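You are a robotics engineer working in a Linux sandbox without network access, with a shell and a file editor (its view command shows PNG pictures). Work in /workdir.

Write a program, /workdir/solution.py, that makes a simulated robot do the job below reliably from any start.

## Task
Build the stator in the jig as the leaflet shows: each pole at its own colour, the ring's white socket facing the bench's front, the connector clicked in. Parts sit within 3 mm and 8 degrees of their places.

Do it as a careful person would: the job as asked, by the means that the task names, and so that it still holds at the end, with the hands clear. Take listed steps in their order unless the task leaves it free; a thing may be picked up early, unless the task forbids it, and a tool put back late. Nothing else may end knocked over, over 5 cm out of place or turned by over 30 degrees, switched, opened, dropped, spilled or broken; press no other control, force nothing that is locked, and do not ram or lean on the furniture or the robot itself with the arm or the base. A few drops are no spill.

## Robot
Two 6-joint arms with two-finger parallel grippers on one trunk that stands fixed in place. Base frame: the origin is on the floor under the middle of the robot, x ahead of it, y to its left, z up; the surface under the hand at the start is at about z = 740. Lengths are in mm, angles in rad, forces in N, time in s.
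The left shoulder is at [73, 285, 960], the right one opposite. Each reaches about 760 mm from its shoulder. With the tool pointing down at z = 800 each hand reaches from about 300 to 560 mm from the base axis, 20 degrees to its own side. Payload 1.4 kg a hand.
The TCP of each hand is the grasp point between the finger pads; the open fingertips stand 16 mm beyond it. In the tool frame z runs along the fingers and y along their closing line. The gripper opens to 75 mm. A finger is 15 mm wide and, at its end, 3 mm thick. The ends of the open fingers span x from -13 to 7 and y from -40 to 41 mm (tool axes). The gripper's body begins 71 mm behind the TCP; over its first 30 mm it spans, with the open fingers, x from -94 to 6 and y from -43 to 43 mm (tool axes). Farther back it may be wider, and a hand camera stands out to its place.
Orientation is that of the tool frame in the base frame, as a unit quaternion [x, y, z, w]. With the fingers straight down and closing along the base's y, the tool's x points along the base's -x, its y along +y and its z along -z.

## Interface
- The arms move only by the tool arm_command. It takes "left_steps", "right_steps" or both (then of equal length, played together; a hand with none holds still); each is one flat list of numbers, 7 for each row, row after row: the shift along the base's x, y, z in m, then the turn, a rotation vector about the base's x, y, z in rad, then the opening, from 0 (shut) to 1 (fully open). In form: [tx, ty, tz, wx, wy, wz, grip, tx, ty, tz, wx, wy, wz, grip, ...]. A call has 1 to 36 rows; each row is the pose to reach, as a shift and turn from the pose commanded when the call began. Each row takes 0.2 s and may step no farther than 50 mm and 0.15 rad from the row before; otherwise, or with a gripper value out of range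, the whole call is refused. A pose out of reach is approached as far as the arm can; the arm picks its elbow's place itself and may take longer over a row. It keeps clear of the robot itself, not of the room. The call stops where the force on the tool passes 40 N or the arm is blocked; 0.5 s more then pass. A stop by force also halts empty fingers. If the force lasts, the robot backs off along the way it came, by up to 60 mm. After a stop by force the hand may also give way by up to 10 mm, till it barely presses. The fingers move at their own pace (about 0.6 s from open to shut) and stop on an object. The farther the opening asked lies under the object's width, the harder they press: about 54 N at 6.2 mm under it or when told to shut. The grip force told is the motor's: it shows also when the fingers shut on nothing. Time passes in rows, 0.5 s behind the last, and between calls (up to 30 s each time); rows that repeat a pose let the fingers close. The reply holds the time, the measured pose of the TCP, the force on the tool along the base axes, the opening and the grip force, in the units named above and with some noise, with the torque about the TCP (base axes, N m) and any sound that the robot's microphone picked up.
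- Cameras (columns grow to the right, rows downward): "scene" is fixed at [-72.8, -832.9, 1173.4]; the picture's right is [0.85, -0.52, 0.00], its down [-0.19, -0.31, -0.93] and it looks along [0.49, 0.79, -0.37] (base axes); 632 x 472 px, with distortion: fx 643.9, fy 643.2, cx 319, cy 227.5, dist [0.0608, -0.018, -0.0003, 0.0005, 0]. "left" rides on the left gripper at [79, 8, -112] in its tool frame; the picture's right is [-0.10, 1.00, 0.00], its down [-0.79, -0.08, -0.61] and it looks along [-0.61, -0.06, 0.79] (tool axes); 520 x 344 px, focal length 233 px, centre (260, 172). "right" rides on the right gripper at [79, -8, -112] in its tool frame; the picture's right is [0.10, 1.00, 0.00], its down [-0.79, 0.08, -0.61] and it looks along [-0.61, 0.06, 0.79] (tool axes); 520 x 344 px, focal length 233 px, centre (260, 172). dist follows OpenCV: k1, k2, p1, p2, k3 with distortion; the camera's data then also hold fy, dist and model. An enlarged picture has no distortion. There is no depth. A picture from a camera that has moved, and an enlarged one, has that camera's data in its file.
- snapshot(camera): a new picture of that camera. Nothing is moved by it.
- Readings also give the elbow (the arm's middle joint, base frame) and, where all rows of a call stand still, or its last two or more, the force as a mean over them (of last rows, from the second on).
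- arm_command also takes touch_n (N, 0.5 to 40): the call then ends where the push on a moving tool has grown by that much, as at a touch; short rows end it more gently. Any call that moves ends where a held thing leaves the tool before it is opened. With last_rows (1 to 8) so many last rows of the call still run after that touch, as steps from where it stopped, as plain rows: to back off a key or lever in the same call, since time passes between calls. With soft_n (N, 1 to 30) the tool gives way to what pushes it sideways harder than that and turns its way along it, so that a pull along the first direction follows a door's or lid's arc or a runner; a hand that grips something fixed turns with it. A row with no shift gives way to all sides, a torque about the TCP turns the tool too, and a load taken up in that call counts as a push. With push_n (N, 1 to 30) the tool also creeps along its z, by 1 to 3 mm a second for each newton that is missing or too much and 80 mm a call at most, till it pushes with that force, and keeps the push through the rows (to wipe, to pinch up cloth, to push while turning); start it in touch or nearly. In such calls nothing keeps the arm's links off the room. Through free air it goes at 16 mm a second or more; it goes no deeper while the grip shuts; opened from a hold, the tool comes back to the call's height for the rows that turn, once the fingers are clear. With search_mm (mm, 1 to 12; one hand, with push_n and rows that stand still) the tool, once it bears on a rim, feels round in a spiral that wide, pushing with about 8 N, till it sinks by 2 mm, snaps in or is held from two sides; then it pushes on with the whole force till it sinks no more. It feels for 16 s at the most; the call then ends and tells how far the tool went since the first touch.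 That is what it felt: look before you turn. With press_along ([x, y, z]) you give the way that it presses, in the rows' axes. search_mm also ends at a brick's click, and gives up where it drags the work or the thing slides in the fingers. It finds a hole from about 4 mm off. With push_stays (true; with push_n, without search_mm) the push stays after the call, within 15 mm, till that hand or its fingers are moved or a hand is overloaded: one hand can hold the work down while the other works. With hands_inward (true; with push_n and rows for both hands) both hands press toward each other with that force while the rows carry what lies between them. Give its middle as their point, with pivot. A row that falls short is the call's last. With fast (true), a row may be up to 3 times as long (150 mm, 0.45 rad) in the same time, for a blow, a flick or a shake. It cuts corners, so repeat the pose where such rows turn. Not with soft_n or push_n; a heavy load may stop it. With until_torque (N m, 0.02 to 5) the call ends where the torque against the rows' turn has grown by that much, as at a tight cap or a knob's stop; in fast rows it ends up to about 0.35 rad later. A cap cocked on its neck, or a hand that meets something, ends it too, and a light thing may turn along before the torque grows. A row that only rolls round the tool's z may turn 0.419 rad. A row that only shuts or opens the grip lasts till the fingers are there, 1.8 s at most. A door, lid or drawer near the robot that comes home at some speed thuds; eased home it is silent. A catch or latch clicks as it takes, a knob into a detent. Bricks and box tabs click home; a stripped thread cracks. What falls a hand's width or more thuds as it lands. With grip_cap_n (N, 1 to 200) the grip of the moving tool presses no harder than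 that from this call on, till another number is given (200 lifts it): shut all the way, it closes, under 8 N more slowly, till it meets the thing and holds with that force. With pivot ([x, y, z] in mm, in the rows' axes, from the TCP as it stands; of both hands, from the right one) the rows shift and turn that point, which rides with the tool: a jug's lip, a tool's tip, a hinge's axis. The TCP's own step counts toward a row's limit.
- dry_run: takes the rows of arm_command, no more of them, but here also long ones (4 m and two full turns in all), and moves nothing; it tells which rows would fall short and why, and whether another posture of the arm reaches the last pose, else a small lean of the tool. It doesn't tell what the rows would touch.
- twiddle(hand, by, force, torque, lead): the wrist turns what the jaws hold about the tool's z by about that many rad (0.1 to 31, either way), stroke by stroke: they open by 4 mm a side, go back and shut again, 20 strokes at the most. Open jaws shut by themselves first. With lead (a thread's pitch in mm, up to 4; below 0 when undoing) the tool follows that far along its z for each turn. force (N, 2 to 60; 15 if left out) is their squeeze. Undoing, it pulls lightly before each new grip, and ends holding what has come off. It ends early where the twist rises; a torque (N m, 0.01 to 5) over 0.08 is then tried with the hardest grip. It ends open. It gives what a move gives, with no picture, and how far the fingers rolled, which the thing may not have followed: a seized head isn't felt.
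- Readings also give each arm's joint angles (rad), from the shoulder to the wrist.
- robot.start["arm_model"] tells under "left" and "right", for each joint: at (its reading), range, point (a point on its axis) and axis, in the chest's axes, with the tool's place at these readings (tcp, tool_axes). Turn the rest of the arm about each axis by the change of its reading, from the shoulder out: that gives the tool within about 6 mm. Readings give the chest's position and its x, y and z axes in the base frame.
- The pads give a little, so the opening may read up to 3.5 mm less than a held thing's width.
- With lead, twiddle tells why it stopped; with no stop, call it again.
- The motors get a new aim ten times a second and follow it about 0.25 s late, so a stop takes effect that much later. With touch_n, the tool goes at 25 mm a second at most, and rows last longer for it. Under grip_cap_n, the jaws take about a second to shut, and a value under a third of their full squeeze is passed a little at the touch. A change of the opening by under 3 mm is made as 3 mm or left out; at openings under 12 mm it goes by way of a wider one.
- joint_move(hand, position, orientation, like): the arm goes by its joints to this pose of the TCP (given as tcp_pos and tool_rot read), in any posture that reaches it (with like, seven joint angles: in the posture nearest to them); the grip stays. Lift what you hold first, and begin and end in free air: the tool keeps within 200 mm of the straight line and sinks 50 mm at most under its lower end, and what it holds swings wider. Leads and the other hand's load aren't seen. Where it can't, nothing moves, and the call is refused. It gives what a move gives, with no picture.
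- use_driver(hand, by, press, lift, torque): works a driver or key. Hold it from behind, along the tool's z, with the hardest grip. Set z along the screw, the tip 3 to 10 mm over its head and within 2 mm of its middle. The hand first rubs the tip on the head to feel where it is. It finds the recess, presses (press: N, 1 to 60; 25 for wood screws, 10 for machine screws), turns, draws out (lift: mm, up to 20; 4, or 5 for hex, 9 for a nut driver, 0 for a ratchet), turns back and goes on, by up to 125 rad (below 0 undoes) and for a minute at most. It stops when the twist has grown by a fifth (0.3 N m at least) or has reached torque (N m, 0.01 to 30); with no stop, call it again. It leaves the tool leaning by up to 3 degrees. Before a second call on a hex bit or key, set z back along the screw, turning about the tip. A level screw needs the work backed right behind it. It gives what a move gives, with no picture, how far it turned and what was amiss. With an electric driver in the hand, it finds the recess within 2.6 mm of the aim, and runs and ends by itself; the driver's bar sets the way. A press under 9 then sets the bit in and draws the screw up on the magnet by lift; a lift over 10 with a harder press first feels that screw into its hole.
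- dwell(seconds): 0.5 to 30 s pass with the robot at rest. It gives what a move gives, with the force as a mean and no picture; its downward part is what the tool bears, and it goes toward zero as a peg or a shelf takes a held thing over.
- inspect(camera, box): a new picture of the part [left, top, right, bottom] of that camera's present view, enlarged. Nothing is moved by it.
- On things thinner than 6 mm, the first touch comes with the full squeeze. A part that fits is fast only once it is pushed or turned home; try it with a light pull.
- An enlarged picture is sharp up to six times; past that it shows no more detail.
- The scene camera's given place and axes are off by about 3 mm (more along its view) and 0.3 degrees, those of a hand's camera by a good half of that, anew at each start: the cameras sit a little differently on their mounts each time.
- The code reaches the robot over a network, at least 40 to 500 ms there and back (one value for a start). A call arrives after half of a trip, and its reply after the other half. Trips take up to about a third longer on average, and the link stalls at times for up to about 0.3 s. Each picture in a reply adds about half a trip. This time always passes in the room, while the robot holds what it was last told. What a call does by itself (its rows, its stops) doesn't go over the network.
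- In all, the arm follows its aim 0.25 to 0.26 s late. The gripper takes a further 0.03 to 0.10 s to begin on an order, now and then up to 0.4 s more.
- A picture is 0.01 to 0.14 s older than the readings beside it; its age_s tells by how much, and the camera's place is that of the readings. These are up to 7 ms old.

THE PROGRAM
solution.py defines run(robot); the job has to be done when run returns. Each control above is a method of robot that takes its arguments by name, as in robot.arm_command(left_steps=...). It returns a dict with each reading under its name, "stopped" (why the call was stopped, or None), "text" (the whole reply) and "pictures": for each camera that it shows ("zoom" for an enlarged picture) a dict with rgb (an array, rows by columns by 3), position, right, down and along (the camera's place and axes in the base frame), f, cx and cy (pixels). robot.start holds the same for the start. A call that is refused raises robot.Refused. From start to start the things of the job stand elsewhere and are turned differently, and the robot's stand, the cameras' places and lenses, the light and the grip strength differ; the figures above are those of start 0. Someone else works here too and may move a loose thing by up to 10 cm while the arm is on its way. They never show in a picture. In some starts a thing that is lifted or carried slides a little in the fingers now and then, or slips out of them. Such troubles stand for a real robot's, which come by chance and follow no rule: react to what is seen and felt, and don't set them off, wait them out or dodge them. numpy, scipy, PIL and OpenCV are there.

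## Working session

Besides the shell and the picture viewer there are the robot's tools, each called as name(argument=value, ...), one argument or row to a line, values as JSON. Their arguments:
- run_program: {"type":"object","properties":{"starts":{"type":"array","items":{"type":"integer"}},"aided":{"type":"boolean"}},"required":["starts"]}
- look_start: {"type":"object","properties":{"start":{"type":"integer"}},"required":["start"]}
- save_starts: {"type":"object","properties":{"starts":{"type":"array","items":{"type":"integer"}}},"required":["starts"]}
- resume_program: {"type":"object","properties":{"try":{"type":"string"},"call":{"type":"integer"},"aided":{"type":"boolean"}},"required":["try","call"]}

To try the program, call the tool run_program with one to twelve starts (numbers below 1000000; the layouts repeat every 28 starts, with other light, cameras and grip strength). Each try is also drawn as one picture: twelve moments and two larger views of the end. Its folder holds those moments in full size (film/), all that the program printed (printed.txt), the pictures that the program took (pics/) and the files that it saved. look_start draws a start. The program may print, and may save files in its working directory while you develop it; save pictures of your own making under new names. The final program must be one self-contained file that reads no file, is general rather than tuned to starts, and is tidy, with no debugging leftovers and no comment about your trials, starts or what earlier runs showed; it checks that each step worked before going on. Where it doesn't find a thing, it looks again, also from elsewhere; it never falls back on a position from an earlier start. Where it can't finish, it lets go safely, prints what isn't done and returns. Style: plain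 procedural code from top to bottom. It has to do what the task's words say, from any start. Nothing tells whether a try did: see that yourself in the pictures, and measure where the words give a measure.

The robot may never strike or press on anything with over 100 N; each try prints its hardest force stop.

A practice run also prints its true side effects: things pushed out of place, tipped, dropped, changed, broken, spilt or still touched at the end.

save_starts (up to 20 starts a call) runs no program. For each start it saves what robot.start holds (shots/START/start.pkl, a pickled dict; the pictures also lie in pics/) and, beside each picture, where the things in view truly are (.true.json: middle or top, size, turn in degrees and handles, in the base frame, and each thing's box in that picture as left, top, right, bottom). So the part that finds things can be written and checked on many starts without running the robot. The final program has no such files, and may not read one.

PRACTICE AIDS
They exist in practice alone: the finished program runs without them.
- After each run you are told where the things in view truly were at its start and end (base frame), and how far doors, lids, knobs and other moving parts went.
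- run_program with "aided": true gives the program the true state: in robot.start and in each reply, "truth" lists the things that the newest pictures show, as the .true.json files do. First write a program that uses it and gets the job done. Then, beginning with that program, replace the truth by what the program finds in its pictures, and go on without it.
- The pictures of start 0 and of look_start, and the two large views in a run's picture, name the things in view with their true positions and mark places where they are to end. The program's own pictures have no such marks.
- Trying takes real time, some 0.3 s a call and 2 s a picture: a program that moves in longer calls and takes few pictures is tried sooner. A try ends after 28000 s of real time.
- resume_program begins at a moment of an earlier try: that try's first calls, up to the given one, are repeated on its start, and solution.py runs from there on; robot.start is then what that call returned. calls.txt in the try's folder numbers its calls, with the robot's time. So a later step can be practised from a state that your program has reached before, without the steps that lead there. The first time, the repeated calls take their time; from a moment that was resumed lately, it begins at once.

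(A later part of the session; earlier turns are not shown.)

```bash
cd /workdir && ls src && cat src/*.py > solution.py && wc -l solution.py && python -c "import solution" && awk 'length>120' solution.py | wc -l && (python -m pyflakes solution.py 2>/dev/null || echo nopyflakes) && sed -n 1,420p solution.py
```

```text
1_geometry.py
2_shapes.py
3_pictures.py
4_motion.py
5_looking.py
6_finding.py
7_planning.py
8_survey.py
9_handling.py
a_job.py
1712 solution.py
6
nopyflakes
"""Builds the nine-pole stator in its jig, guided by the hand cameras.

Each part is located by drawing a model of it onto enlarged pictures. The arms are soft and their joints stick, so
the last millimetres of every approach are made in small taps, with a new look after each. Lengths are in mm.
"""
import contextlib
import itertools

import cv2
import numpy as np
from scipy.spatial.transform import Rotation as Rot

BENCH_Z = 740.0
UP = np.array([0.0, 0.0, 1.0])


# ---------------------------------------------------------------- poses and kinematics

SHOULDERS = {'left': np.array([60.0, 300.0, 960.0]), 'right': np.array([60.0, -300.0, 960.0])}
SHOULDER_OUT, UPPER_ARM, FOREARM, WRIST_LINK = 20.0, 264.0, 252.24, 74.0
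STRAIGHT_ELBOW = 0.24017
WRIST = np.array([-44.0, 0.0, -166.3])
LIMITS = np.array([[-1.7, -1.536, 0.035, -1.536, -1.536, -2.059], [1.7, 2.059, 3.054, 1.536, 1.536, 2.059]])


def rx(a):
    c, s = np.cos(a), np.sin(a)
    return np.array([[1, 0, 0], [0, c, -s], [0, s, c]])


def ry(a):
    c, s = np.cos(a), np.sin(a)
    return np.array([[c, 0, s], [0, 1, 0], [-s, 0, c]])


def rz(a):
    c, s = np.cos(a), np.sin(a)
    return np.array([[c, -s, 0], [s, c, 0], [0, 0, 1]])


def pose(R, p=(0, 0, 0)):
    T = np.eye(4)
    T[:3, :3], T[:3, 3] = R, p
    return T


def shift(x=0.0, y=0.0, z=0.0):
    return pose(np.eye(3), (x, y, z))


def inv(T):
    return pose(T[:3, :3].T, -T[:3, :3].T @ T[:3, 3])


def apply(T, points):
    return np.asarray(points) @ T[:3, :3].T + T[:3, 3]


def nudged(T, step):
    """The pose shifted, and turned about its own origin, along the base's axes."""
    return pose(Rot.from_rotvec(step[3:]).as_matrix() @ T[:3, :3], T[:3, 3] + step[:3])


def offset(A, B):
    """The step that takes pose B to pose A."""
    return np.r_[A[:3, 3] - B[:3, 3], Rot.from_matrix(A[:3, :3] @ B[:3, :3].T).as_rotvec()]


def yaw_of(T):
    return np.arctan2(T[1, 0], T[0, 0])


def apart(A, B):
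    """The level distance between two poses."""
    return float(np.hypot(*(A - B)[:2, 3]))


def forward(hand, q):
    """The tool's pose at these six joint angles."""
    pitch = np.cumsum(q[1:4]) - [0, STRAIGHT_ELBOW, 0]
    links = np.array([UPPER_ARM, FOREARM, WRIST_LINK])
    wrist = rz(q[0]) @ [SHOULDER_OUT + links @ np.sin(pitch), 0, links @ np.cos(pitch)]
    R = rz(q[0]) @ ry(pitch[2]) @ rx(q[4]) @ rz(q[5])
    return pose(R, SHOULDERS[hand] + wrist - R @ WRIST)


def inverse(hand, T):
    """The joint angles for this pose of the tool; out of reach, the elbow comes out nearly straight."""
    wrist = apply(T, WRIST) - SHOULDERS[hand]
    swing = np.arctan2(wrist[1], wrist[0])
    R = rz(-swing) @ T[:3, :3]
    pitch = np.arctan2(R[0, 2], R[2, 2]) % (2 * np.pi)
    out = np.hypot(wrist[0], wrist[1]) - SHOULDER_OUT - WRIST_LINK * np.sin(pitch)
    up = wrist[2] - WRIST_LINK * np.cos(pitch)
    cosine = (out ** 2 + up ** 2 - UPPER_ARM ** 2 - FOREARM ** 2) / (2 * UPPER_ARM * FOREARM)
    bend = np.arccos(min(max(cosine, -1), 0.995))
    lean = np.arctan2(out, up) - np.arctan2(FOREARM * np.sin(bend), UPPER_ARM + FOREARM * np.cos(bend))
    elbow = bend + STRAIGHT_ELBOW
    return np.array([swing, lean, elbow, pitch - lean - elbow,
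                     np.arctan2(-R[1, 2], np.hypot(R[1, 0], R[1, 1])), np.arctan2(R[1, 0], R[1, 1])])


def jacobian(hand, q, rider):
    """How a frame that rides with the tool shifts and turns with each joint."""
    T = forward(hand, q) @ rider
    return np.array([offset(forward(hand, q + step) @ rider, T) for step in np.eye(6) * 1e-5]).T / 1e-5


# ---------------------------------------------------------------- shapes

# PLAIN and METAL have no colour to go by; METAL is looked for by its edges alone.
RED, YELLOW, BLUE, ORANGE, LIGHT, DARK, PLAIN, METAL, BENCH = range(9)


def loft(rings, paints):
    """A mesh through closed outlines, listed from below; one paint for each band between two of them."""
    a = np.array(rings, float)
    b = np.roll(a, -1, 1)
    normal = np.cross(b[1:] - a[:-1], a[1:] - b[:-1])
    normal /= np.linalg.norm(normal, axis=2, keepdims=True) + 1e-12
    paint = np.repeat(np.array(paints)[:, None], a.shape[1], 1)
    upright = np.stack([a[:-1], a[1:], normal, np.roll(normal, 1, 1)], 2).reshape(-1, 4, 3)
    level = np.stack([a[1:-1], b[1:-1], normal[:-1], normal[1:]], 2).reshape(-1, 4, 3)
    return {'faces': np.concatenate([np.stack(t, 2).reshape(-1, 3, 3)
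                                     for t in ((a[:-1], b[:-1], b[1:]), (a[:-1], b[1:], a[1:]))]),
            'normals': np.tile(normal.reshape(-1, 3), (2, 1)),
            'paints': np.tile(paint.ravel(), 2),
            'edges': np.concatenate([upright, level]),
            'seams': np.r_[np.zeros(len(upright), bool), (paint[:-1] != paint[1:]).ravel()]}


def joined(meshes):
    return {key: np.concatenate([m[key] for m in meshes]) for key in meshes[0]}


def moved(mesh, T):
    edges = mesh['edges'] @ T[:3, :3].T
    edges[:, :2] += T[:3, 3]
    return dict(mesh, faces=apply(T, mesh['faces']), normals=mesh['normals'] @ T[:3, :3].T, edges=edges)


def turned(profile, paints, sides=36):
    """A solid of revolution from (radius, height) points."""
    a = np.arange(sides) * 2 * np.pi / sides
    return loft([np.c_[r * np.cos(a), r * np.sin(a), np.full(sides, z)] for r, z in profile], paints)


def stacked(levels, paint, top=None):
    """A closed solid through (outline, height) levels."""
    rings = [np.c_[outline, np.full(len(outline), z)] for outline, z in levels]
    ends = [np.tile(r.mean(0), (len(r), 1)) for r in (rings[0], rings[-1])]
    return loft([ends[0]] + rings + [ends[1]], [paint] * len(rings) + [paint if top is None else top])


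def oblong(x0, x1, y0, y1):
    return [(x0, y0), (x1, y0), (x1, y1), (x0, y1)]


def block(x0, x1, y0, y1, z0, z1, bevel, paint, top=None):
    def outline(inset, c):
        a, b, d, e = x0 + inset, x1 - inset, y0 + inset, y1 - inset
        return [(a + c, d), (b - c, d), (b, d + c), (b, e - c), (b - c, e), (a + c, e), (a, e - c), (a, d + c)]
    small, full = outline(bevel, 0.01), outline(0, bevel)
    return stacked([(small, z0), (full, z0 + bevel), (full, z1 - bevel), (small, z1)], paint, top)


def pocket(k):
    """The pose of a pole in the jig's k-th pocket, counted from the front; its colour is k % 3."""
    return pose(rz(np.radians(180 + 40 * k))) @ shift(20.15)


def jig_mesh():
    meshes = [block(-48.6, 48.6, -48.6, 48.6, -15, 0, 2, DARK),
              turned([(35.8, 0), (35.8, 7), (29, 7), (27.77, 5.5), (27.77, 0), (0, 0.02)], [LIGHT] * 4 + [DARK]),
              turned([(12.34, 0.03), (12.33, 0.03), (12.33, 5.5), (11.12, 7), (0, 7)], [DARK] + [LIGHT] * 3)]
    divider = stacked([(oblong(11, 29, -w, w), z) for w, z in ((1.02, 0.04), (1.02, 5.7), (0.73, 6))], LIGHT)
    for k in range(9):
        meshes.append(moved(turned([(4.96, 0), (4.96, 0.3), (0, 0.3)], [k % 3] * 2, 24), pocket(k) @ shift(22)))
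        meshes.append(moved(divider, pose(rz(np.radians(40 * k)))))
    for x, y in itertools.product((-41.75, 41.75), repeat=2):
        meshes.append(moved(turned([(4.5, 0), (4.5, 1.5), (0, 1.5)], [PLAIN, LIGHT], 6), pose(rz(np.pi / 2), (x, y, 0))))
    return joined(meshes)


def pole_mesh(paint):
    head = [(-7.42, -4.4), (5.45, -9.07), (7, 0), (5.45, 9.07), (-7.42, 4.4)]
    foot = [(-7.11, -3.31), (5.7, -7.96), (6.95, 0), (5.7, 7.96), (-7.11, 3.31)]
    return joined([stacked([(foot, 0), (foot, 7)], paint), stacked([(head, 7), (head, 21.94)], PLAIN),
                   stacked([(head, 21.94), (head, 26)], paint)])


def shell_mesh():
    return turned([(28.9, 0), (30.5, 0), (30.5, 23), (28.9, 23), (28, 22), (28, 1), (28.9, 0)], [METAL] * 6, 48)


def socket_mesh():
    outer, inner = oblong(-4.5, 4.5, -8.55, 8.55), oblong(-2.45, 2.45, -6.45, 6.45)
    levels = (outer, -1), (outer, 5.9), (inner, 5.9), (inner, 0)
    return moved(loft([np.c_[outline, np.full(4, z)] for outline, z in levels], [LIGHT] * 3), SOCKET)


def ring_mesh():
    tracks = [(r + side, 12) for r in (25, 22, 19) for side in (0.66, -0.66)]
    return joined([turned([(13.16, 0), (26.5, 0), (27.5, 1), (27.5, 12), *tracks, (14.2, 12), (13.16, 10.9), (13.16, 0),
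                           (13.26, 0)], [DARK] * 3 + [DARK, ORANGE] * 3 + [DARK] * 4, 40), SOCKET_MESH])


def can_mesh():
    return turned([(0, 0), (11.5, 0), (12.5, 1.2), (12.5, 26), (15.5, 26), (15.5, 28), (12.5, 28), (12.5, 38),
                   (11.3, 38), (10.3, 37), (10.3, 28), (0, 28)], [METAL] * 11)


def connector_mesh():
    return joined([block(-2, 2, -6, 6, 0.1, 6, 0.2, YELLOW), block(-4.5, 4.5, -8.5, 8.5, 5, 20, 1, ORANGE)])


def finger_mesh(gap):
    return joined([stacked([(oblong(back, 6, *sorted((side * gap / 2, side * (gap / 2 + thick)))), z)
                            for z, back, thick in FINGER], DARK) for side in (1, -1)])


# A finger in the tool's frame: z, the x of its slanted back edge, and its thickness. Its front edge is at x = 6.
FINGER = np.array([(-38, -70, 18), (-14, -36, 8), (0, -22, 5.5), (16, -6.5, 3)])
SOCKET = shift(-21.75, 0, 12)
SOCKET_MESH = socket_mesh()
SOCKET_WALLS = apply(SOCKET, list(itertools.product((-3.5, 3.5), range(-8, 9, 2), (0.5, 5.5))))
POLES = ('red pole', 'yellow pole', 'blue pole')
ORDER = POLES + ('shell', 'ring', 'can', 'connector')
# turns: in how many ways round its axis a thing looks the same.
KINDS = {name: dict(zip(('mesh', 'radius', 'height', 'count', 'turns'), facts)) for name, *facts in (
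    ('jig', jig_mesh(), 56, 7, 1, 1),
    *((name, pole_mesh(paint), 10.6, 26, 3, 1) for paint, name in enumerate(POLES)),
    ('shell', shell_mesh(), 30.5, 23, 1, 12),
    ('ring', ring_mesh(), 27.5, 12, 1, 1),
    ('can', can_mesh(), 12.5, 38, 1, 72),
    ('connector', connector_mesh(), 9.6, 20, 1, 2))}


def rest_way(up, *grips, raised=0):
    """One way for a thing to rest, in its own axes. Each grip is (axes, point, depth, width): the fingers close along
    one of the axes and reach to this depth under the point. All grips but the first are spare ones."""
    return {'up': up, 'grips': grips, 'raised': raised}


def lying_pole(up, axis, point, depth, width):
    return rest_way((*up, 0), ([(*axis, 0)], (*point, 19), depth, width), ([UP], (*point, 13), depth, 26))


ROUND, ALONG_X, ALONG_Y = [rz(a)[0] for a in np.radians(range(0, 180, 15))], [(1, 0, 0)], [(0, 1, 0)]
SIDE_TO_CORNER = [([(-0.341, 0.94 * s, 0)], (2.54, -1.06 * s, 26), 9, 17) for s in (1, -1)]
LYING_POLE = ([lying_pole((0.341, 0.94 * s), (0.986, -0.168 * s), (0.2, 4.6 * s), 8, 15) for s in (1, -1)]
              + [lying_pole((-0.986, 0.168 * s), (0.168 * s, 0.986), (-3, 1.4 * s), 8.7, 17) for s in (1, -1)]
              + [lying_pole((1, 0), (0, 1), (7, 0), 9, 18)])
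RESTS = {'jig': [rest_way(UP, raised=-1)],
         **{name: [rest_way(UP, (ALONG_X, (-0.2, 0, 26), depth, 14.4), *SIDE_TO_CORNER)] + LYING_POLE
            for name, depth in zip(POLES, (8, 7, 6.5))},
         'shell': [rest_way(UP, (ROUND, (0, 0, 23), 12, 61))],
         'ring': [rest_way(UP, (ROUND, (0, 0, 12), 7.5, 55))],
         'can': [rest_way(UP, (ROUND, (0, 0, 38), 8, 25)), rest_way((0.993, 0, 0.12), (ALONG_Y, (5, 0, 27.6), 11, 31))],
         'connector': [rest_way(UP, (ALONG_Y, (0, 0, 20), 9, 17), (ALONG_X, (0, 0, 20), 7, 9), raised=4),
                       rest_way((1, 0, 0), (ALONG_Y, (4.5, 0, 17), 7.2, 17), ([UP], (4.5, 0, 10), 7.2, 20)),
                       rest_way((0, 1, 0), (ALONG_X, (0, 8.5, 14), 11, 9), ([UP], (0, 8.5, 10), 11, 20)),
                       rest_way(-UP, (ALONG_Y, (0, 0, 5), 9, 17))]}


# ---------------------------------------------------------------- pictures

def ramp(x, a, b):
    return np.clip((x - a) / (b - a), 0, 1)


def make_view(picture, gain, T):
    """A colour-balanced picture, a map of each paint in it, and its camera."""
    rgb = cv2.GaussianBlur(picture['rgb'].astype(np.float32) * np.float32(gain), (0, 0), 0.7)
    hue, _, value = cv2.split(cv2.cvtColor(rgb, cv2.COLOR_RGB2HSV))
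    hue = np.where(hue > 300, hue - 360, hue)
    r, g, b = cv2.split(rgb)
    tint = (value - np.minimum(np.minimum(r, g), b)) / (value + 8)
    vivid = ramp(tint, 0.3, 0.48)
    green = ramp((g - r) / (g + 8), 0.06, 0.16) * ramp((g - b) / (g + 8), -0.1, 0.02)
    maps = [vivid * ramp(hue, 15, 9) * ramp(hue, -30, -15),
            vivid * ramp(hue, 27, 34) * ramp(hue, 75, 58),
            vivid * ramp(hue, 190, 208) * ramp(hue, 260, 240),
            vivid * ramp(hue, 6, 12) * ramp(hue, 35, 28),
            (1 - vivid) * (1 - green) * ramp(r, 85, 170),
            (1 - vivid) * np.maximum((1 - green) * ramp(g, 150, 95), ramp(g, 80, 45)),
            np.zeros_like(r),
            np.zeros_like(r),
            (1 - vivid) * green * ramp(g, 45, 80)]
    return {'rgb': rgb, 'maps': np.array(maps, np.float32), 'T': T, 'f': picture['f'],
            'centre': np.array([picture['cx'], picture['cy']]) - 0.5, 'size': np.array(rgb.shape[1::-1])}


def project(view, points):
    p = apply(inv(view['T']), points)
    depth = np.maximum(p[..., 2], 1.0)
    return view['centre'] + view['f'] * p[..., :2] / depth[..., None], depth


def on_level(view, pixels, z):
    """Where the rays through these pixels meet the height z."""
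    xy = (np.asarray(pixels, float) - view['centre']) / view['f']
    ray = np.concatenate([xy, np.ones_like(xy[..., :1])], -1) @ view['T'][:3, :3].T
    return view['T'][:3, 3] + ray * (z - view['T'][2, 3]) / np.minimum(ray[..., 2:], -1e-3)


def silhouette(view, faces, border):
    """A mask of the pixels that these faces cover, widened by the border."""
    mask = np.zeros(view['maps'][0].shape, np.float32)
    for face in project(view, faces)[0]:
        cv2.fillConvexPoly(mask, face.astype(np.int32), 1)
    return cv2.dilate(mask, np.ones((2 * border + 1,) * 2))


def cast(view, mesh, pixels):
    """The nearest face of the mesh at each pixel (-1 for none) and its depth."""
    uv, depth = project(view, mesh['faces'])
    u, v = uv[:, 1] - uv[:, 0], uv[:, 2] - uv[:, 0]
    keep = np.flatnonzero((u[:, 0] * v[:, 1] - u[:, 1] * v[:, 0] < -1e-2) & (depth.min(1) > 5)
                          & (uv.max(1) >= pixels.min(0)).all(1) & (uv.min(1) <= pixels.max(0)).all(1))
    face, near = np.full(len(pixels), -1), np.zeros(len(pixels))
    if len(keep):
        low, high = uv[keep].min(1), uv[keep].max(1)
        x, y = pixels[:, :1], pixels[:, 1:]
        i, k = np.nonzero((x >= low[:, 0]) & (x <= high[:, 0]) & (y >= low[:, 1]) & (y <= high[:, 1]))
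        solve = np.linalg.inv(np.concatenate([uv[keep], np.ones((len(keep), 3, 1))], 2))
        share = np.einsum('ni,nij->nj', np.c_[pixels[i], np.ones(len(i))], solve[k])
        inside = (share > -1e-6).all(1)
        i, k = i[inside], keep[k[inside]]
        nearness = (share[inside] / depth[k]).sum(1)
        order = np.argsort(nearness)
        face[i[order]], near[i[order]] = k[order], nearness[order]
    return face, 1 / np.maximum(near, 1e-6)


def outline(view, mesh, T, others=(), count=400):
    """Points on the edges of the mesh at pose T that the view should show, with the paint on either side, and
    the length of those edges as seen."""
    edges = mesh['edges']
    facing = np.einsum('nij,nj->ni', edges[:, 2:], apply(inv(T), view['T'][:3, 3]) - edges[:, 0]) > 0
    sharp = np.einsum('ni,ni->n', edges[:, 2], edges[:, 3]) < 0.85
    index = np.flatnonzero((facing[:, 0] != facing[:, 1]) | (facing[:, 0] & (sharp | mesh['seams'])))
    ends = project(view, apply(T, edges[index, :2]))[0]
    span = ends[:, 1] - ends[:, 0]
    length = np.linalg.norm(span, axis=1) * ((ends.max(1) > 0) & (ends.min(1) < view['size'])).all(1) + 1e-9
    total = np.cumsum(length)
    at = np.arange(0.5, total[-1], max(total[-1] / (3 * count), 2.0))
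    k = np.searchsorted(total, at)
    part = 1 - (total[k] - at) / length[k]
    points = edges[index[k], 0] + part[:, None] * (edges[index[k], 1] - edges[index[k], 0])
    across = span[k, ::-1] * [1, -1] / length[k, None]
    uv, depth = project(view, apply(T, points))
    if not len(k):
        return {'points': points, 'across': across, 'paints': np.zeros((0, 2), int), 'length': 0.0}
    scene = joined([moved(mesh, T), *others])
    face, hit = (a.reshape(4, -1) for a in
                 cast(view, scene, np.concatenate([uv + s * across for s in (-2.6, -0.4, 0.4, 2.6)])))
    own = (face >= 0) & (face < len(mesh['faces']))
    paint = np.where(face >= 0, scene['paints'][face], BENCH)
    normal = scene['normals'][face]
    bend = np.einsum('kni,kni->kn', normal[:-1], normal[1:])
    slack = (0.4 + 2 * depth / view['f']) * np.where(own & (own[1] != own[2]), 10, 1)
    seen = ((own & (np.abs(hit - depth) < slack))[1:3].any(0) & (hit > depth - 4 * slack)[1:3].all(0)
            & (own | (hit > depth - slack)).all(0) & ((uv > 3) & (uv < view['size'] - 4)).all(1))
    steady = (paint[0] == paint[1]) & (paint[2] == paint[3])
    crease = (bend[1] < 0.85) & (bend[0] > 0.9) & (bend[2] > 0.9) & (paint[1] != DARK) & (paint[1] != PLAIN)
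    ray = T[:3, 3] - view['T'][:3, 3]
    sheen = (np.abs(normal @ ray) < 0.35 * np.linalg.norm(ray)) & (paint < LIGHT)
    paints = np.where((own & ~sheen) | (paint == BENCH), paint, PLAIN)[1:3].T
    paints[(paint[1] == paint[2]) & (paint[1] != METAL)] = PLAIN
    shown = seen & steady & ((paint[1] != paint[2]) | crease)
    keep = np.flatnonzero(shown)[np.linspace(0, shown.sum() - 1, min(shown.sum(), count)).astype(int)]
    return {'points': points[keep], 'across': across[keep], 'paints': paints[keep],
            'length': (shown * depth).mean() * total[-1] / view['f']}


def trace(view, line, T, reach):
    """Looks across each outline point for its edge in the picture; gives the pixels and how clear each is."""
    uv = project(view, apply(T, line['points']))[0]
    steps = np.arange(-reach - 4, reach + 5)
    x, y = (np.float32(uv[:, i, None] + line['across'][:, i, None] * steps) for i in (0, 1))
    rows = np.arange(len(uv))
    colour = cv2.remap(view['rgb'], x, y, cv2.INTER_LINEAR, borderMode=cv2.BORDER_REPLICATE)
    slope = np.linalg.norm(np.gradient(colour, axis=1), axis=2)
    maps = np.array([cv2.remap(m, x, y, cv2.INTER_LINEAR, borderMode=cv2.BORDER_REPLICATE) for m in view['maps']])
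    maps[BENCH] *= 0.4
    side = maps[line['paints'][:, 0], rows] - maps[line['paints'][:, 1], rows]
    change = (side[:, 1:-7] + side[:, 2:-6] - side[:, 6:-2] - side[:, 7:-1]) / 2
    agree = np.where((line['paints'] >= PLAIN).all(1)[:, None], 0.6, ramp(change, 0.05, 0.6))
    before, here, after = slope[:, 3:-5], slope[:, 4:-4], slope[:, 5:-3]
    clear = agree * ramp(here, 2, 4) * here / (here + 8) * ((here >= before) & (here > after))
    best = np.argmax(clear * (1 - 0.4 * (steps[4:-4] / reach) ** 2), 1)
    a, b, c = before[rows, best], here[rows, best], after[rows, best]
    way = steps[4:-4][best] + np.clip(0.5 * (a - c) / np.minimum(a - 2 * b + c, -1e-6), -0.5, 0.5)
    return uv + way[:, None] * line['across'], clear[rows, best]


def fit(views, mesh, T, doubt, others=(), reaches=(8, 4, 2), prior=None, count=400):
    """Draws the mesh's edges onto those in the views. doubt is the spread (mm, rad) of the prior pose.
    Gives the pose and the share of its outline that the pictures bear out."""
    prior = T if prior is None else prior
    stiff = np.diag(1 / np.array(doubt, float) ** 2)
    for reach in reaches:
        lines = [(v, outline(v, mesh, T, others, count)) for v in views]
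        traces = [(v, line, *trace(v, line, T, reach)) for v, line in lines if len(line['points']) > 10]
        if not traces:
            return T, 0.0
        for spread in (reach, reach / 2, reach / 4, reach / 4):
            H, g, good = stiff.copy(), stiff @ offset(prior, T), []
            for view, line, pixels, clear in traces:
                points = apply(T, line['points'])
                uv, depth = project(view, points)
                n = line['across']
                miss = np.einsum('ni,ni->n', pixels - uv, n)
                pull = np.c_[view['f'] * n, -np.einsum('ni,ni->n', uv - view['centre'], n)] / depth[:, None]
                pull = pull @ view['T'][:3, :3].T
                J = np.c_[pull, np.cross(points - T[:3, 3], pull)]
                weight = clear / (1 + (miss / spread) ** 2) ** 2 * 0.5
                H += J.T @ (J * weight[:, None])
                g += J.T @ (miss * weight)
```

```bash
cd /workdir && sed -n 420,850p solution.py
```

```text
                g += J.T @ (miss * weight)
                good.append((clear > 0.15) & (np.abs(miss) < 1.2))
            T = nudged(T, np.linalg.solve(H, g))
    return T, float(np.concatenate(good).mean())


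def coarse_maps(view, grain, pad):
    """The paint maps, and maps of the edges that run each of four ways, shrunk by the grain and padded."""
    if (grain, pad) not in view:
        dy, dx = np.gradient(view['rgb'], axis=(0, 1))
        slopes = np.array([np.linalg.norm(dx * np.cos(a) + dy * np.sin(a), axis=2) for a in np.arange(4) * np.pi / 4])
        slopes = np.maximum(slopes - slopes[[2, 3, 0, 1]] - 1, 0)
        edges = [cv2.dilate(np.float32(slope / (slope + 4)), np.ones((3, 3))) for slope in slopes]
        small = [cv2.resize(m, None, fx=1 / grain, fy=1 / grain, interpolation=cv2.INTER_AREA)
                 for m in (*view['maps'][:BENCH], 0.4 * view['maps'][BENCH], *edges)]
        view[grain, pad] = np.split(np.pad(small, ((0, 0), (pad, pad), (pad, pad)), 'edge'), [BENCH + 1])
    return view[grain, pad]


def slide(view, mesh, T, radius, others=(), level=True):
    """Shifts the mesh by up to radius (mm) to where its outline best matches the view; gives the pose and a score."""
    line = outline(view, mesh, T, others, 150)
    usable = (line['paints'] < PLAIN).any(1) | (line['paints'] == METAL).any(1)
    if usable.sum() < 10:
        return T, 0.0
    points, across, paints = apply(T, line['points'][usable]), line['across'][usable], line['paints'][usable]
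    uv, depth = project(view, points)
    grain = int(np.clip(view['f'] / depth.mean() * 0.6, 1, 4))
    r = int(radius * view['f'] / depth.mean() / grain) + 1
    maps, edges = coarse_maps(view, grain, r + 4)
    score = np.zeros((2 * r + 1, 2 * r + 1), np.float32)
    for at, way, (a, b) in zip((uv + 0.5) / grain + 3.5, across, paints):
        for sign in (0,) if METAL in (a, b) else (1, -1):
            x, y = np.rint(at - sign * 1.3 * way).astype(int)
            window = np.s_[y:y + 2 * r + 1, x:x + 2 * r + 1]
            if sign:
                score += sign * (maps[a][window] - maps[b][window])
            else:
                score += edges[round(np.arctan2(way[1], way[0]) * 4 / np.pi) % 4][window]
    y, x = np.unravel_index(np.argmax(score), score.shape)
    centre = points.mean(0)
    at, depth = project(view, centre)
    way = np.array([x - r, y - r]) * grain
    if level and view['T'][2, 3] - centre[2] > 0.3 * depth:
        step = on_level(view, at + way, centre[2]) - centre
    else:
        step = view['T'][:3, :2] @ way * depth / view['f']
    return pose(T[:3, :3], T[:3, 3] + step), (score[y, x] / len(uv) - 0.1) * line['length'] * usable.mean()


def wriggle(view, mesh, T, others):
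    """Turns the mesh and changes its distance step by step, as far as that makes its outline match the view better."""
    centre, best = shift(*mesh['faces'].mean((0, 1))), slide(view, mesh, T, 3, others, False)
    for size in (0.25, 0.25, 0.12, 0.12, 0.06):
        T = best[0] @ centre
        steps = np.vstack([np.eye(6)[3:], np.r_[(T - view['T'])[:3, 3] / 6, 0, 0, 0]]) * size
        tries = [slide(view, mesh, nudged(T, step) @ inv(centre), 3, others, False) for step in (*steps, *-steps)]
        best = max([best] + tries, key=lambda slid: slid[1])
    return best[0]


def support(view, mesh, others, T, quality):
    """How much the view speaks for a fitted pose; one with little outline in sight fits too easily."""
    return (quality - 0.3) * outline(view, mesh, T, others, 150)['length']


def best_fit(view, mesh, guesses, search, doubt, others, level=True, favour=1.0):
    """The best pose of the mesh within search mm of any of the guesses, and how well it fits. What comes of the
    first guess counts favour times as much."""
    slid = sorted(((*slide(view, mesh, guess, search, others, level), guess) for guess in guesses), key=lambda s: -s[1])
    starts = [(T, guess) for rank, (T, score, guess) in enumerate(slid)
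              if score > 0 and (rank < 3 or (guess is guesses[0] and favour > 1))]
    if not any(np.abs(T - guesses[0]).max() < 0.3 for T, guess in starts if guess is guesses[0]):
        starts.append((guesses[0], guesses[0]))
    fits = [fit([view], mesh, T, doubt, others, (7, 5, 3, 2) if search > 6 else (4, 2), guess) for T, guess in starts]
    return fits[np.argmax([support(view, mesh, others, *found) * (favour if guess is guesses[0] else 1)
                           for found, (_, guess) in zip(fits, starts)])]


def spot_socket(view, T, others):
    """The ring's pose, turned to where a view from above shows its white socket, if that is plainly elsewhere."""
    poses = [T @ pose(rz(turn)) for turn in np.radians(range(0, 360, 3))]
    uv, depth = project(view, np.array([apply(X, SOCKET_WALLS) for X in poses]))
    hidden = cast(view, joined(others), uv.reshape(-1, 2))[1].reshape(depth.shape) < depth - 1
    blue = cv2.remap(view['rgb'], np.float32(uv), None, cv2.INTER_LINEAR)[..., 2] + 5
    white = (ramp(blue / np.median(blue), 1.3, 2.1) * ~hidden).mean(1)
    steep = (view['T'] - T)[2, 3] > 0.6 * np.linalg.norm((view['T'] - T)[:3, 3])
    return poses[np.argmax(white)] if steep and white.max() > white[0] + hidden[0].mean() + 0.1 else T


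def find_socket(view, T, others):
    """The ring's pose, turned round its axis to where the edges of its socket show best."""
    T = spot_socket(view, T, others)
    line = outline(view, SOCKET_MESH, T, others, 300)
    if len(line['points']) < 10:
        return T
    line['paints'][:] = METAL
    turns = np.linspace(-0.2, 0.2, 81)
    poses = [T @ pose(rz(turn)) for turn in turns]
    before, after = (project(view, apply(X, line['points']))[0] for X in poses[40:42])
    telling = np.abs(((after - before) * line['across']).sum(1))
    scores = np.convolve([trace(view, line, X, 1)[1] @ telling + 1e-3 for X in poses], [1, 2, 1], 'same')
    return poses[np.argmax(scores * (1 - 0.15 * ramp(np.abs(turns), 0, 0.06)))]


def askew_fit(view, mesh, place, others, steepest):
    """The best pose of the mesh near the place, tilted by up to this angle, and how well it fits."""
    half = shift(z=mesh['faces'][..., 2].max() / 2)
    turns = [R for R in Rot.random(800, random_state=0).as_matrix() if R[2, 2] > np.cos(steepest)]
    slid = sorted((slide(view, mesh, pose(R, place) @ inv(half), 16, others, False) for R in turns), key=lambda s: -s[1])
    starts = [wriggle(view, mesh, T, others) for T, _ in slid[:12]]
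    starts += [T @ half @ pose(rx(np.pi)) @ inv(half) for T in starts if -T[2, 2] > np.cos(steepest)]
    fits = [fit([view], mesh, T, [5, 5, 5, 0.15, 0.15, 0.15], others, (9, 7, 5, 4, 3, 2, 2)) for T in starts]
    return max(fits, key=lambda found: support(view, mesh, others, *found))


# ---------------------------------------------------------------- moving a soft arm

# For each joint (rad), turning forth and back: how far its aim must lead to keep it sliding, and how far a tap of one
# row must reach before it moves at all. Then the share of the rest that it follows, and how much that varies.
DRAG = np.array([[9, 23, 9.5, 13, 12, 11], [9, 27.5, 14, 12, 12, 11]]) / 1000
KICK = np.array([[18, 38, 22, 18, 19, 15], [18, 46, 23, 18, 19, 15]]) / 1000
GIVE = np.array([1.0, 0.8, 1.05, 0.58, 0.62, 0.57])
SCATTER = np.array([1.3, 2.2, 2.5, 1.4, 1.2, 1.2]) / 1000
STIFFNESS = np.array([80, 80, 80, 10, 10, 10]) * 1000
JOINT_SETS = np.array(list(itertools.product((0, 1), repeat=6)))[1:]
FULL_GAP = 75.0


def camera_pose(picture):
    axes = np.array([picture['right'], picture['down'], picture['along']]).T
    return pose(Rot.from_matrix(axes).as_matrix(), picture['position'])


def new_arm(robot, hand):
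    """bias is what the joints (6) and the shoulder's place (3) truly differ by from their readings."""
    arm = {'robot': robot, 'hand': hand, 'opening': FULL_GAP, 'load': None, 'bias': np.zeros(9),
           'kick': KICK.copy(), 'gain': np.ones(3), 'fingertips': {1: [], -1: []}, 'set': False}
    take_reading(arm, robot.start)
    picture = robot.inspect(camera=hand, box=[0, 0, 260, 172])['pictures']['zoom']
    arm['mount'] = inv(tool_pose(arm)) @ camera_pose(picture)
    hold_here(arm)
    return arm


def tool_pose(arm, q=None):
    return shift(*arm['bias'][6:]) @ forward(arm['hand'], (arm['q'] if q is None else q) + arm['bias'][:6])


def joints_for(arm, T):
    return inverse(arm['hand'], shift(*-arm['bias'][6:]) @ T) - arm['bias'][:6]


def within_reach(q, margin=0.0):
    return bool((q > LIMITS[0] + 0.05 + margin).all() and (q < LIMITS[1] - 0.05 - margin).all()
                and q[2] > STRAIGHT_ELBOW + 0.12 + 3 * margin)


def carry_load(arm):
    if arm['load']:
        arm['load']['T'] = tool_pose(arm) @ arm['load']['in hand']


def take_reading(arm, reply):
    hand = arm['hand']
    arm['angles'], arm['gap'] = reply[hand + '_joint angles'], reply[hand + '_finger_gap']
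    q = np.array(arm['angles'])[[0, 1, 3, 4, 5, 6]] - [0, 0, 0, 0, np.pi / 2, 0]
    arm['q'] = q * ([-1, 1, 1, 1, -1, -1] if hand == 'left' else 1)
    carry_load(arm)


def hold_here(arm):
    """Aims the joints at where they stand. Rows count from the aim, which the readings don't tell."""
    robot, T = arm['robot'], forward(arm['hand'], arm['q'])
    arm['aim'] = arm['q']
    with contextlib.suppress(robot.Refused):
        take_reading(arm, robot.joint_move(hand=arm['hand'], position=T[:3, 3].tolist(), like=arm['angles'],
                                           orientation=Rot.from_matrix(T[:3, :3]).as_quat().tolist()))


def play(arm, aims, **options):
    """Aims the joints at these angles, one row each (more where a step would be too long).
    A stop leaves both arms aimed at where they stand."""
    hand, rows = arm['hand'], [arm['aim']]
    for q in aims:
        step = offset(forward(hand, q), forward(hand, rows[-1]))
        count = int(max(np.linalg.norm(step[:3]) / 46, np.linalg.norm(step[3:]) / 0.14)) + 1
        rows += list(np.linspace(rows[-1], q, count + 1)[1:])
    for first in range(1, len(rows), 36):
        origin, chunk = forward(hand, arm['aim']), rows[first:first + 36]
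        steps = [[*(offset(forward(hand, q), origin) / [1000, 1000, 1000, 1, 1, 1]), arm['opening'] / FULL_GAP]
                 for q in chunk]
        reply = arm['robot'].arm_command(**{hand + '_steps': np.ravel(steps).tolist()}, **options)
        take_reading(arm, reply)
        arm['aim'] = chunk[-1]
        if reply['stopped']:
            arm['other']['aim'] = arm['other']['q']
            hold_here(arm)
            break
    return reply


def friction(arm, table, q, way):
    """The table's values for joints turning this way (-1 to 1). The shoulder's friction grows with the reach."""
    reach = np.hypot(*(apply(forward(arm['hand'], q), WRIST) - SHOULDERS[arm['hand']])[:2])
    return way * np.where(way > 0, *table) * [1, 0.25 + reach / 580, 1, 1, 1, 1]


def follow(arm, path):
    """Leads the joints along a path, each far enough ahead to overcome its friction. Tells whether it got through."""
    lead, aims = np.zeros(6), []
    for before, q in zip([arm['q'], *path], path):
        lead = np.clip(lead + (q - before) / 0.004, -1, 1)
        aims.append(q + friction(arm, DRAG, q, lead))
    return not play(arm, aims + [aims[-1], path[-1]])['stopped']


def eased(rows):
    """Shares of a way, one for each row, slow at both ends."""
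    return (1 - np.cos(np.linspace(0, np.pi, int(rows) + 4)[1:])) / 2


def straight_path(arm, A, B, pace=8.0):
    step = offset(B, A)
    rows = max(np.linalg.norm(step[:3]) / pace, np.linalg.norm(step[3:]) / 0.05)
    return [joints_for(arm, nudged(A, step * share)) for share in eased(rows)]


def joint_path(arm, a, b):
    step = offset(tool_pose(arm, b), tool_pose(arm, a))
    rows = max(np.linalg.norm(step[:3]) / 26, np.linalg.norm(step[3:]) / 0.09, np.abs(b - a).max() / 0.09)
    return [a + (b - a) * share for share in eased(rows)]


def glide(arm, T, pace=8.0):
    """Moves the tool straight to a pose, as far as that is within reach."""
    path = [q for q in straight_path(arm, tool_pose(arm), T, pace) if within_reach(q)]
    return bool(path) and follow(arm, path)


def set_opening(arm, gap, **options):
    rows = 3 + int(abs(gap - arm['gap']) / 25) + 3 * bool(options)
    arm['opening'] = min(gap, FULL_GAP)
    play(arm, [arm['q']] * rows, **options)


def gauge(goal, slack):
    """The matrix that gives a step in units of the slack, which is given along the goal's own axes."""
    return np.kron(np.eye(2), goal[:3, :3].T) / np.reshape(slack, (-1, 1))


def near(T, goal, slack):
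    return np.abs(gauge(goal, slack) @ offset(goal, T)).max() < 1


def levers(arm, T):
    """How each joint would shift and turn a frame at T that rides with the tool."""
    return jacobian(arm['hand'], arm['q'] + arm['bias'][:6], inv(tool_pose(arm)) @ T)


def tap(arm, now, goal, scale):
    """Brings a frame that rides with the tool toward a goal, by one tap on as few joints as will do."""
    miss, effect = scale @ offset(goal, now), scale @ levers(arm, now)
    weight = (effect ** 2).sum(0)
    choices = []
    for used in JOINT_SETS:
        A = effect * used
        step = np.linalg.solve(A.T @ A + np.diag(weight * 0.015), A.T @ miss)
        choices.append((((miss - A @ step) ** 2).sum() + weight @ (0.015 * step ** 2 + used * SCATTER ** 2), step))
    step = min(choices, key=lambda choice: choice[0])[1]
    step = step / max(1, (np.abs(step) / [0.015, 0.02, 0.035, 0.035, 0.035, 0.05]).max())
    way, sign, q = ((step < 0).astype(int), np.arange(6)), np.sign(step), arm['q']
    play(arm, [q, q + friction(arm, arm['kick'], q, sign) + step / GIVE, q + step, q + step])
    short = sign * (q + step - arm['q']) / GIVE
    arm['kick'][way] += np.clip(0.3 * short, -0.0025, 0.0025) / (1 + np.abs(step) / 0.02)
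    arm['kick'] = np.clip(arm['kick'], 0.5 * KICK, 1.6 * KICK)
# ---------------------------------------------------------------- looking with a hand camera

PICTURE = np.array([520, 344])
FOCAL = 233.1
BENCH_COLOUR = np.array([105.0, 135.0, 117.0])
BIAS_DOUBT = np.array([0.01, 0.01, 0.01, 0.025, 0.02, 0.025, 2.5, 2.5, 1.0])


def whole_view(arm):
    """A whole picture; the bench in it sets the camera's colour balance."""
    picture = arm['robot'].snapshot(camera=arm['hand'])['pictures'][arm['hand']]
    pixels = picture['rgb'][:PICTURE[1] // 2].reshape(-1, 3).astype(float)
    green = pixels[(pixels[:, 1] > 1.1 * pixels[:, 0]) & (pixels[:, 1] > 0.95 * pixels[:, 2]) & (pixels[:, 1] > 50)]
    if len(green) > len(pixels) / 3:
        arm['gain'] = BENCH_COLOUR / np.median(green, 0)
    return make_view(picture, arm['gain'], tool_pose(arm) @ arm['mount'])


def close_view(arm, point, radius):
    """An enlarged picture of all within this radius of the point."""
    camera = tool_pose(arm) @ arm['mount']
    at, depth = project({'T': camera, 'f': FOCAL, 'centre': PICTURE / 2}, point)
    half = np.clip(radius * FOCAL / depth / PICTURE[1], 1 / 12, 1 / 2.2) * PICTURE
    at = np.clip(at, half, PICTURE - half)
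    picture = arm['robot'].inspect(camera=arm['hand'], box=np.r_[at - half, at + half].tolist())['pictures']['zoom']
    return make_view(picture, arm['gain'], camera)


def middle(thing):
    return apply(thing['T'], UP * KINDS[thing['kind']]['height'] / 2)


def view_of(arm, thing, margin):
    kind = KINDS[thing['kind']]
    return close_view(arm, middle(thing), np.hypot(kind['radius'], kind['height'] / 2) + margin)


def hiders(cell, arm, thing):
    """The meshes of the fingers and of all that stands near the thing."""
    near = [other for other in cell['things'] if other is not thing
            and apart(other['T'], thing['T']) < KINDS[other['kind']]['radius'] + KINDS[thing['kind']]['radius'] + 45]
    return [moved(finger_mesh(arm['gap']), tool_pose(arm))] + [moved(KINDS[t['kind']]['mesh'], t['T']) for t in near]


def measure(cell, arm, thing, guesses, search, doubt, **options):
    """The thing's pose in a new picture, looked for within search mm of the guesses, and how well it fits."""
    view, others = view_of(arm, thing, search + 3), hiders(cell, arm, thing)
    T, quality = best_fit(view, KINDS[thing['kind']]['mesh'], guesses, search, doubt, others, **options)
    return find_socket(view, T, others) if thing['kind'] == 'ring' else T, quality


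def correct_bias(arm, seen, known):
    """Changes the arm's bias as little as will make its camera see something where it is known to be."""
    rider = inv(tool_pose(arm)) @ seen
    for _ in range(2):
        seen = tool_pose(arm) @ rider
        effect = np.c_[levers(arm, seen), np.eye(6)[:, :3]]
        spread = effect * BIAS_DOUBT ** 2
        noise = np.diag([0.02] * 3 + [0.0003] * 3) ** 2
        arm['bias'] += spread.T @ np.linalg.solve(spread @ effect.T + noise, offset(known, seen))
    carry_load(arm)


def sight_jig(cell, arm):
    """Corrects the arm's bias by where its camera sees the jig. Tells whether it did see it."""
    jig = cell['jig']
    for search, heights, enough in ((5, [0], 0.7), (24, [-7, -3.5, 0, 3.5, 7], 0.5)):
        T, quality = measure(cell, arm, jig, [shift(z=z) @ jig['T'] for z in heights], search,
                             [search] * 3 + [search / 600] * 3)
        if quality > enough:
            correct_bias(arm, T, jig['T'])
            return True
    return False


def sight_thing(cell, arm, thing, search, enough=0.5):
    """Updates the pose of a thing that rests somewhere. Tells whether it is there."""
    heights, about = [0] if search < 8 else [0, -3, 3], shift(*middle(thing))
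    turns = np.arange(14) * np.pi / 7 if search > 20 and thing['kind'] in (*POLES, 'connector') else [0]
    guesses = [about @ pose(rz(turn), z * UP) @ inv(about) @ thing['T'] for turn in turns for z in heights]
    T, quality = measure(cell, arm, thing, guesses, search,
                         [search] * 2 + [min(search, 5)] + [search / 500] * 2 + [search / 60], favour=1.1)
    if quality > enough:
        thing['T'] = T
    return quality > enough


def line_of_sight(arm, point):
    ray = point - apply(tool_pose(arm), arm['mount'][:3, 3])
    return ray / np.linalg.norm(ray)


def face_on(arm, thing):
    """Whether this is the connector and shows the camera only its flat side, which doesn't tell its tilt."""
    return thing['kind'] == 'connector' and abs(line_of_sight(arm, middle(thing)) @ thing['T'][:3, 0]) > 0.97


def keep_distance(arm, T):
    """A held pole's newly seen pose, moved along the line of sight no farther than a slide in the fingers would
    explain. Among its neighbours, too little of it shows to tell its distance."""
    before, now = apply(arm['load']['T'], 23 * UP), apply(T, 23 * UP)
    ray = line_of_sight(arm, now)
    along, across = (now - before) @ ray, (now - before) @ np.cross(ray, tool_pose(arm)[:3, 1])
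    most = 2 * max(abs(across) - 0.2, 0)
    return shift(*ray * (np.clip(along, -most, most) - along)) @ T


def neighbours(cell, thing):
    """How many fitted poles this one has come down beside."""
    return sum(other['fitted'] and apart(other['T'], thing['T']) < 19 and (thing['T'] - other['T'])[2, 3] < 25
               for other in cell['things'] if thing['kind'] in POLES)


def sight_load(cell, arm):
    """Updates how the held thing sits in the fingers, where it may have slid or swung. Tells whether it is there.
    A pole may be hidden by its neighbours, and between two it has no room to swing."""
    thing, pads, beside = arm['load'], tool_pose(arm) @ shift(z=12), neighbours(cell, arm['load'])
    looks = [(2.5, [0], 0.04, 0.5 if beside or face_on(arm, thing) else 0.62),
             (9, np.arange(-5, 6) * 0.12, 0.15, 0.7 if beside else 0.45)]
    for search, swings, turn, enough in looks[:1] if beside > 1 else looks:
        guesses = [pads @ pose(ry(swing)) @ inv(pads) @ thing['T'] for swing in sorted(swings, key=abs)]
        doubt = [search / 2] * 3 + [1e-4 if face_on(arm, thing) else turn] * 3
        T, quality = measure(cell, arm, thing, guesses, search, doubt, level=False, favour=1.2)
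        if quality > enough:
            thing['in hand'] = inv(tool_pose(arm)) @ (keep_distance(arm, T) if beside else T)
            carry_load(arm)
            return True
    return beside > 0


def fingertip_ray(arm, side):
    """The way from the camera to the corner of an open finger in the tool's axes, if only bench is behind it."""
    tool = tool_pose(arm)
    corner = apply(tool, (6, side * FULL_GAP / 2, 16))
    view = close_view(arm, corner, 10)
    u, v = project(view, corner)[0].astype(int)
    rgb, bench = view['rgb'][v - 75:v + 75, u - 75:u + 75], view['maps'][BENCH, v - 75:v + 75, u - 75:u + 75]
    y, x = np.nonzero(rgb[..., 1] < (np.median(rgb[:10, :, 1]) + 35) / 2)
    if bench[:10].mean() < 0.8 or not 200 < len(x) < 11000:
        return None
    lead = -y - 0.9 * side * x
    best = lead >= lead.max() - 1
    x, y = x[best].mean(), y[best].mean()
    if y < 12 or bench[:int(y) - 9].min() < 0.1:
        return None
    ray = arm['mount'][:3, :3] @ np.r_[([u - 75 + x, v - 75 + y] - view['centre']) / view['f'], 1]
    return ray / np.hypot(ray[0], ray[2])


def calibrate_camera(arm):
    """Sets the camera's place on the hand from its first few sightings of both fingertips, whose distance is known.
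    Tells whether it has seen both."""
    for side, rays in arm['fingertips'].items():
        ray = fingertip_ray(arm, side) if len(rays) < 5 else None
        if ray is not None:
```

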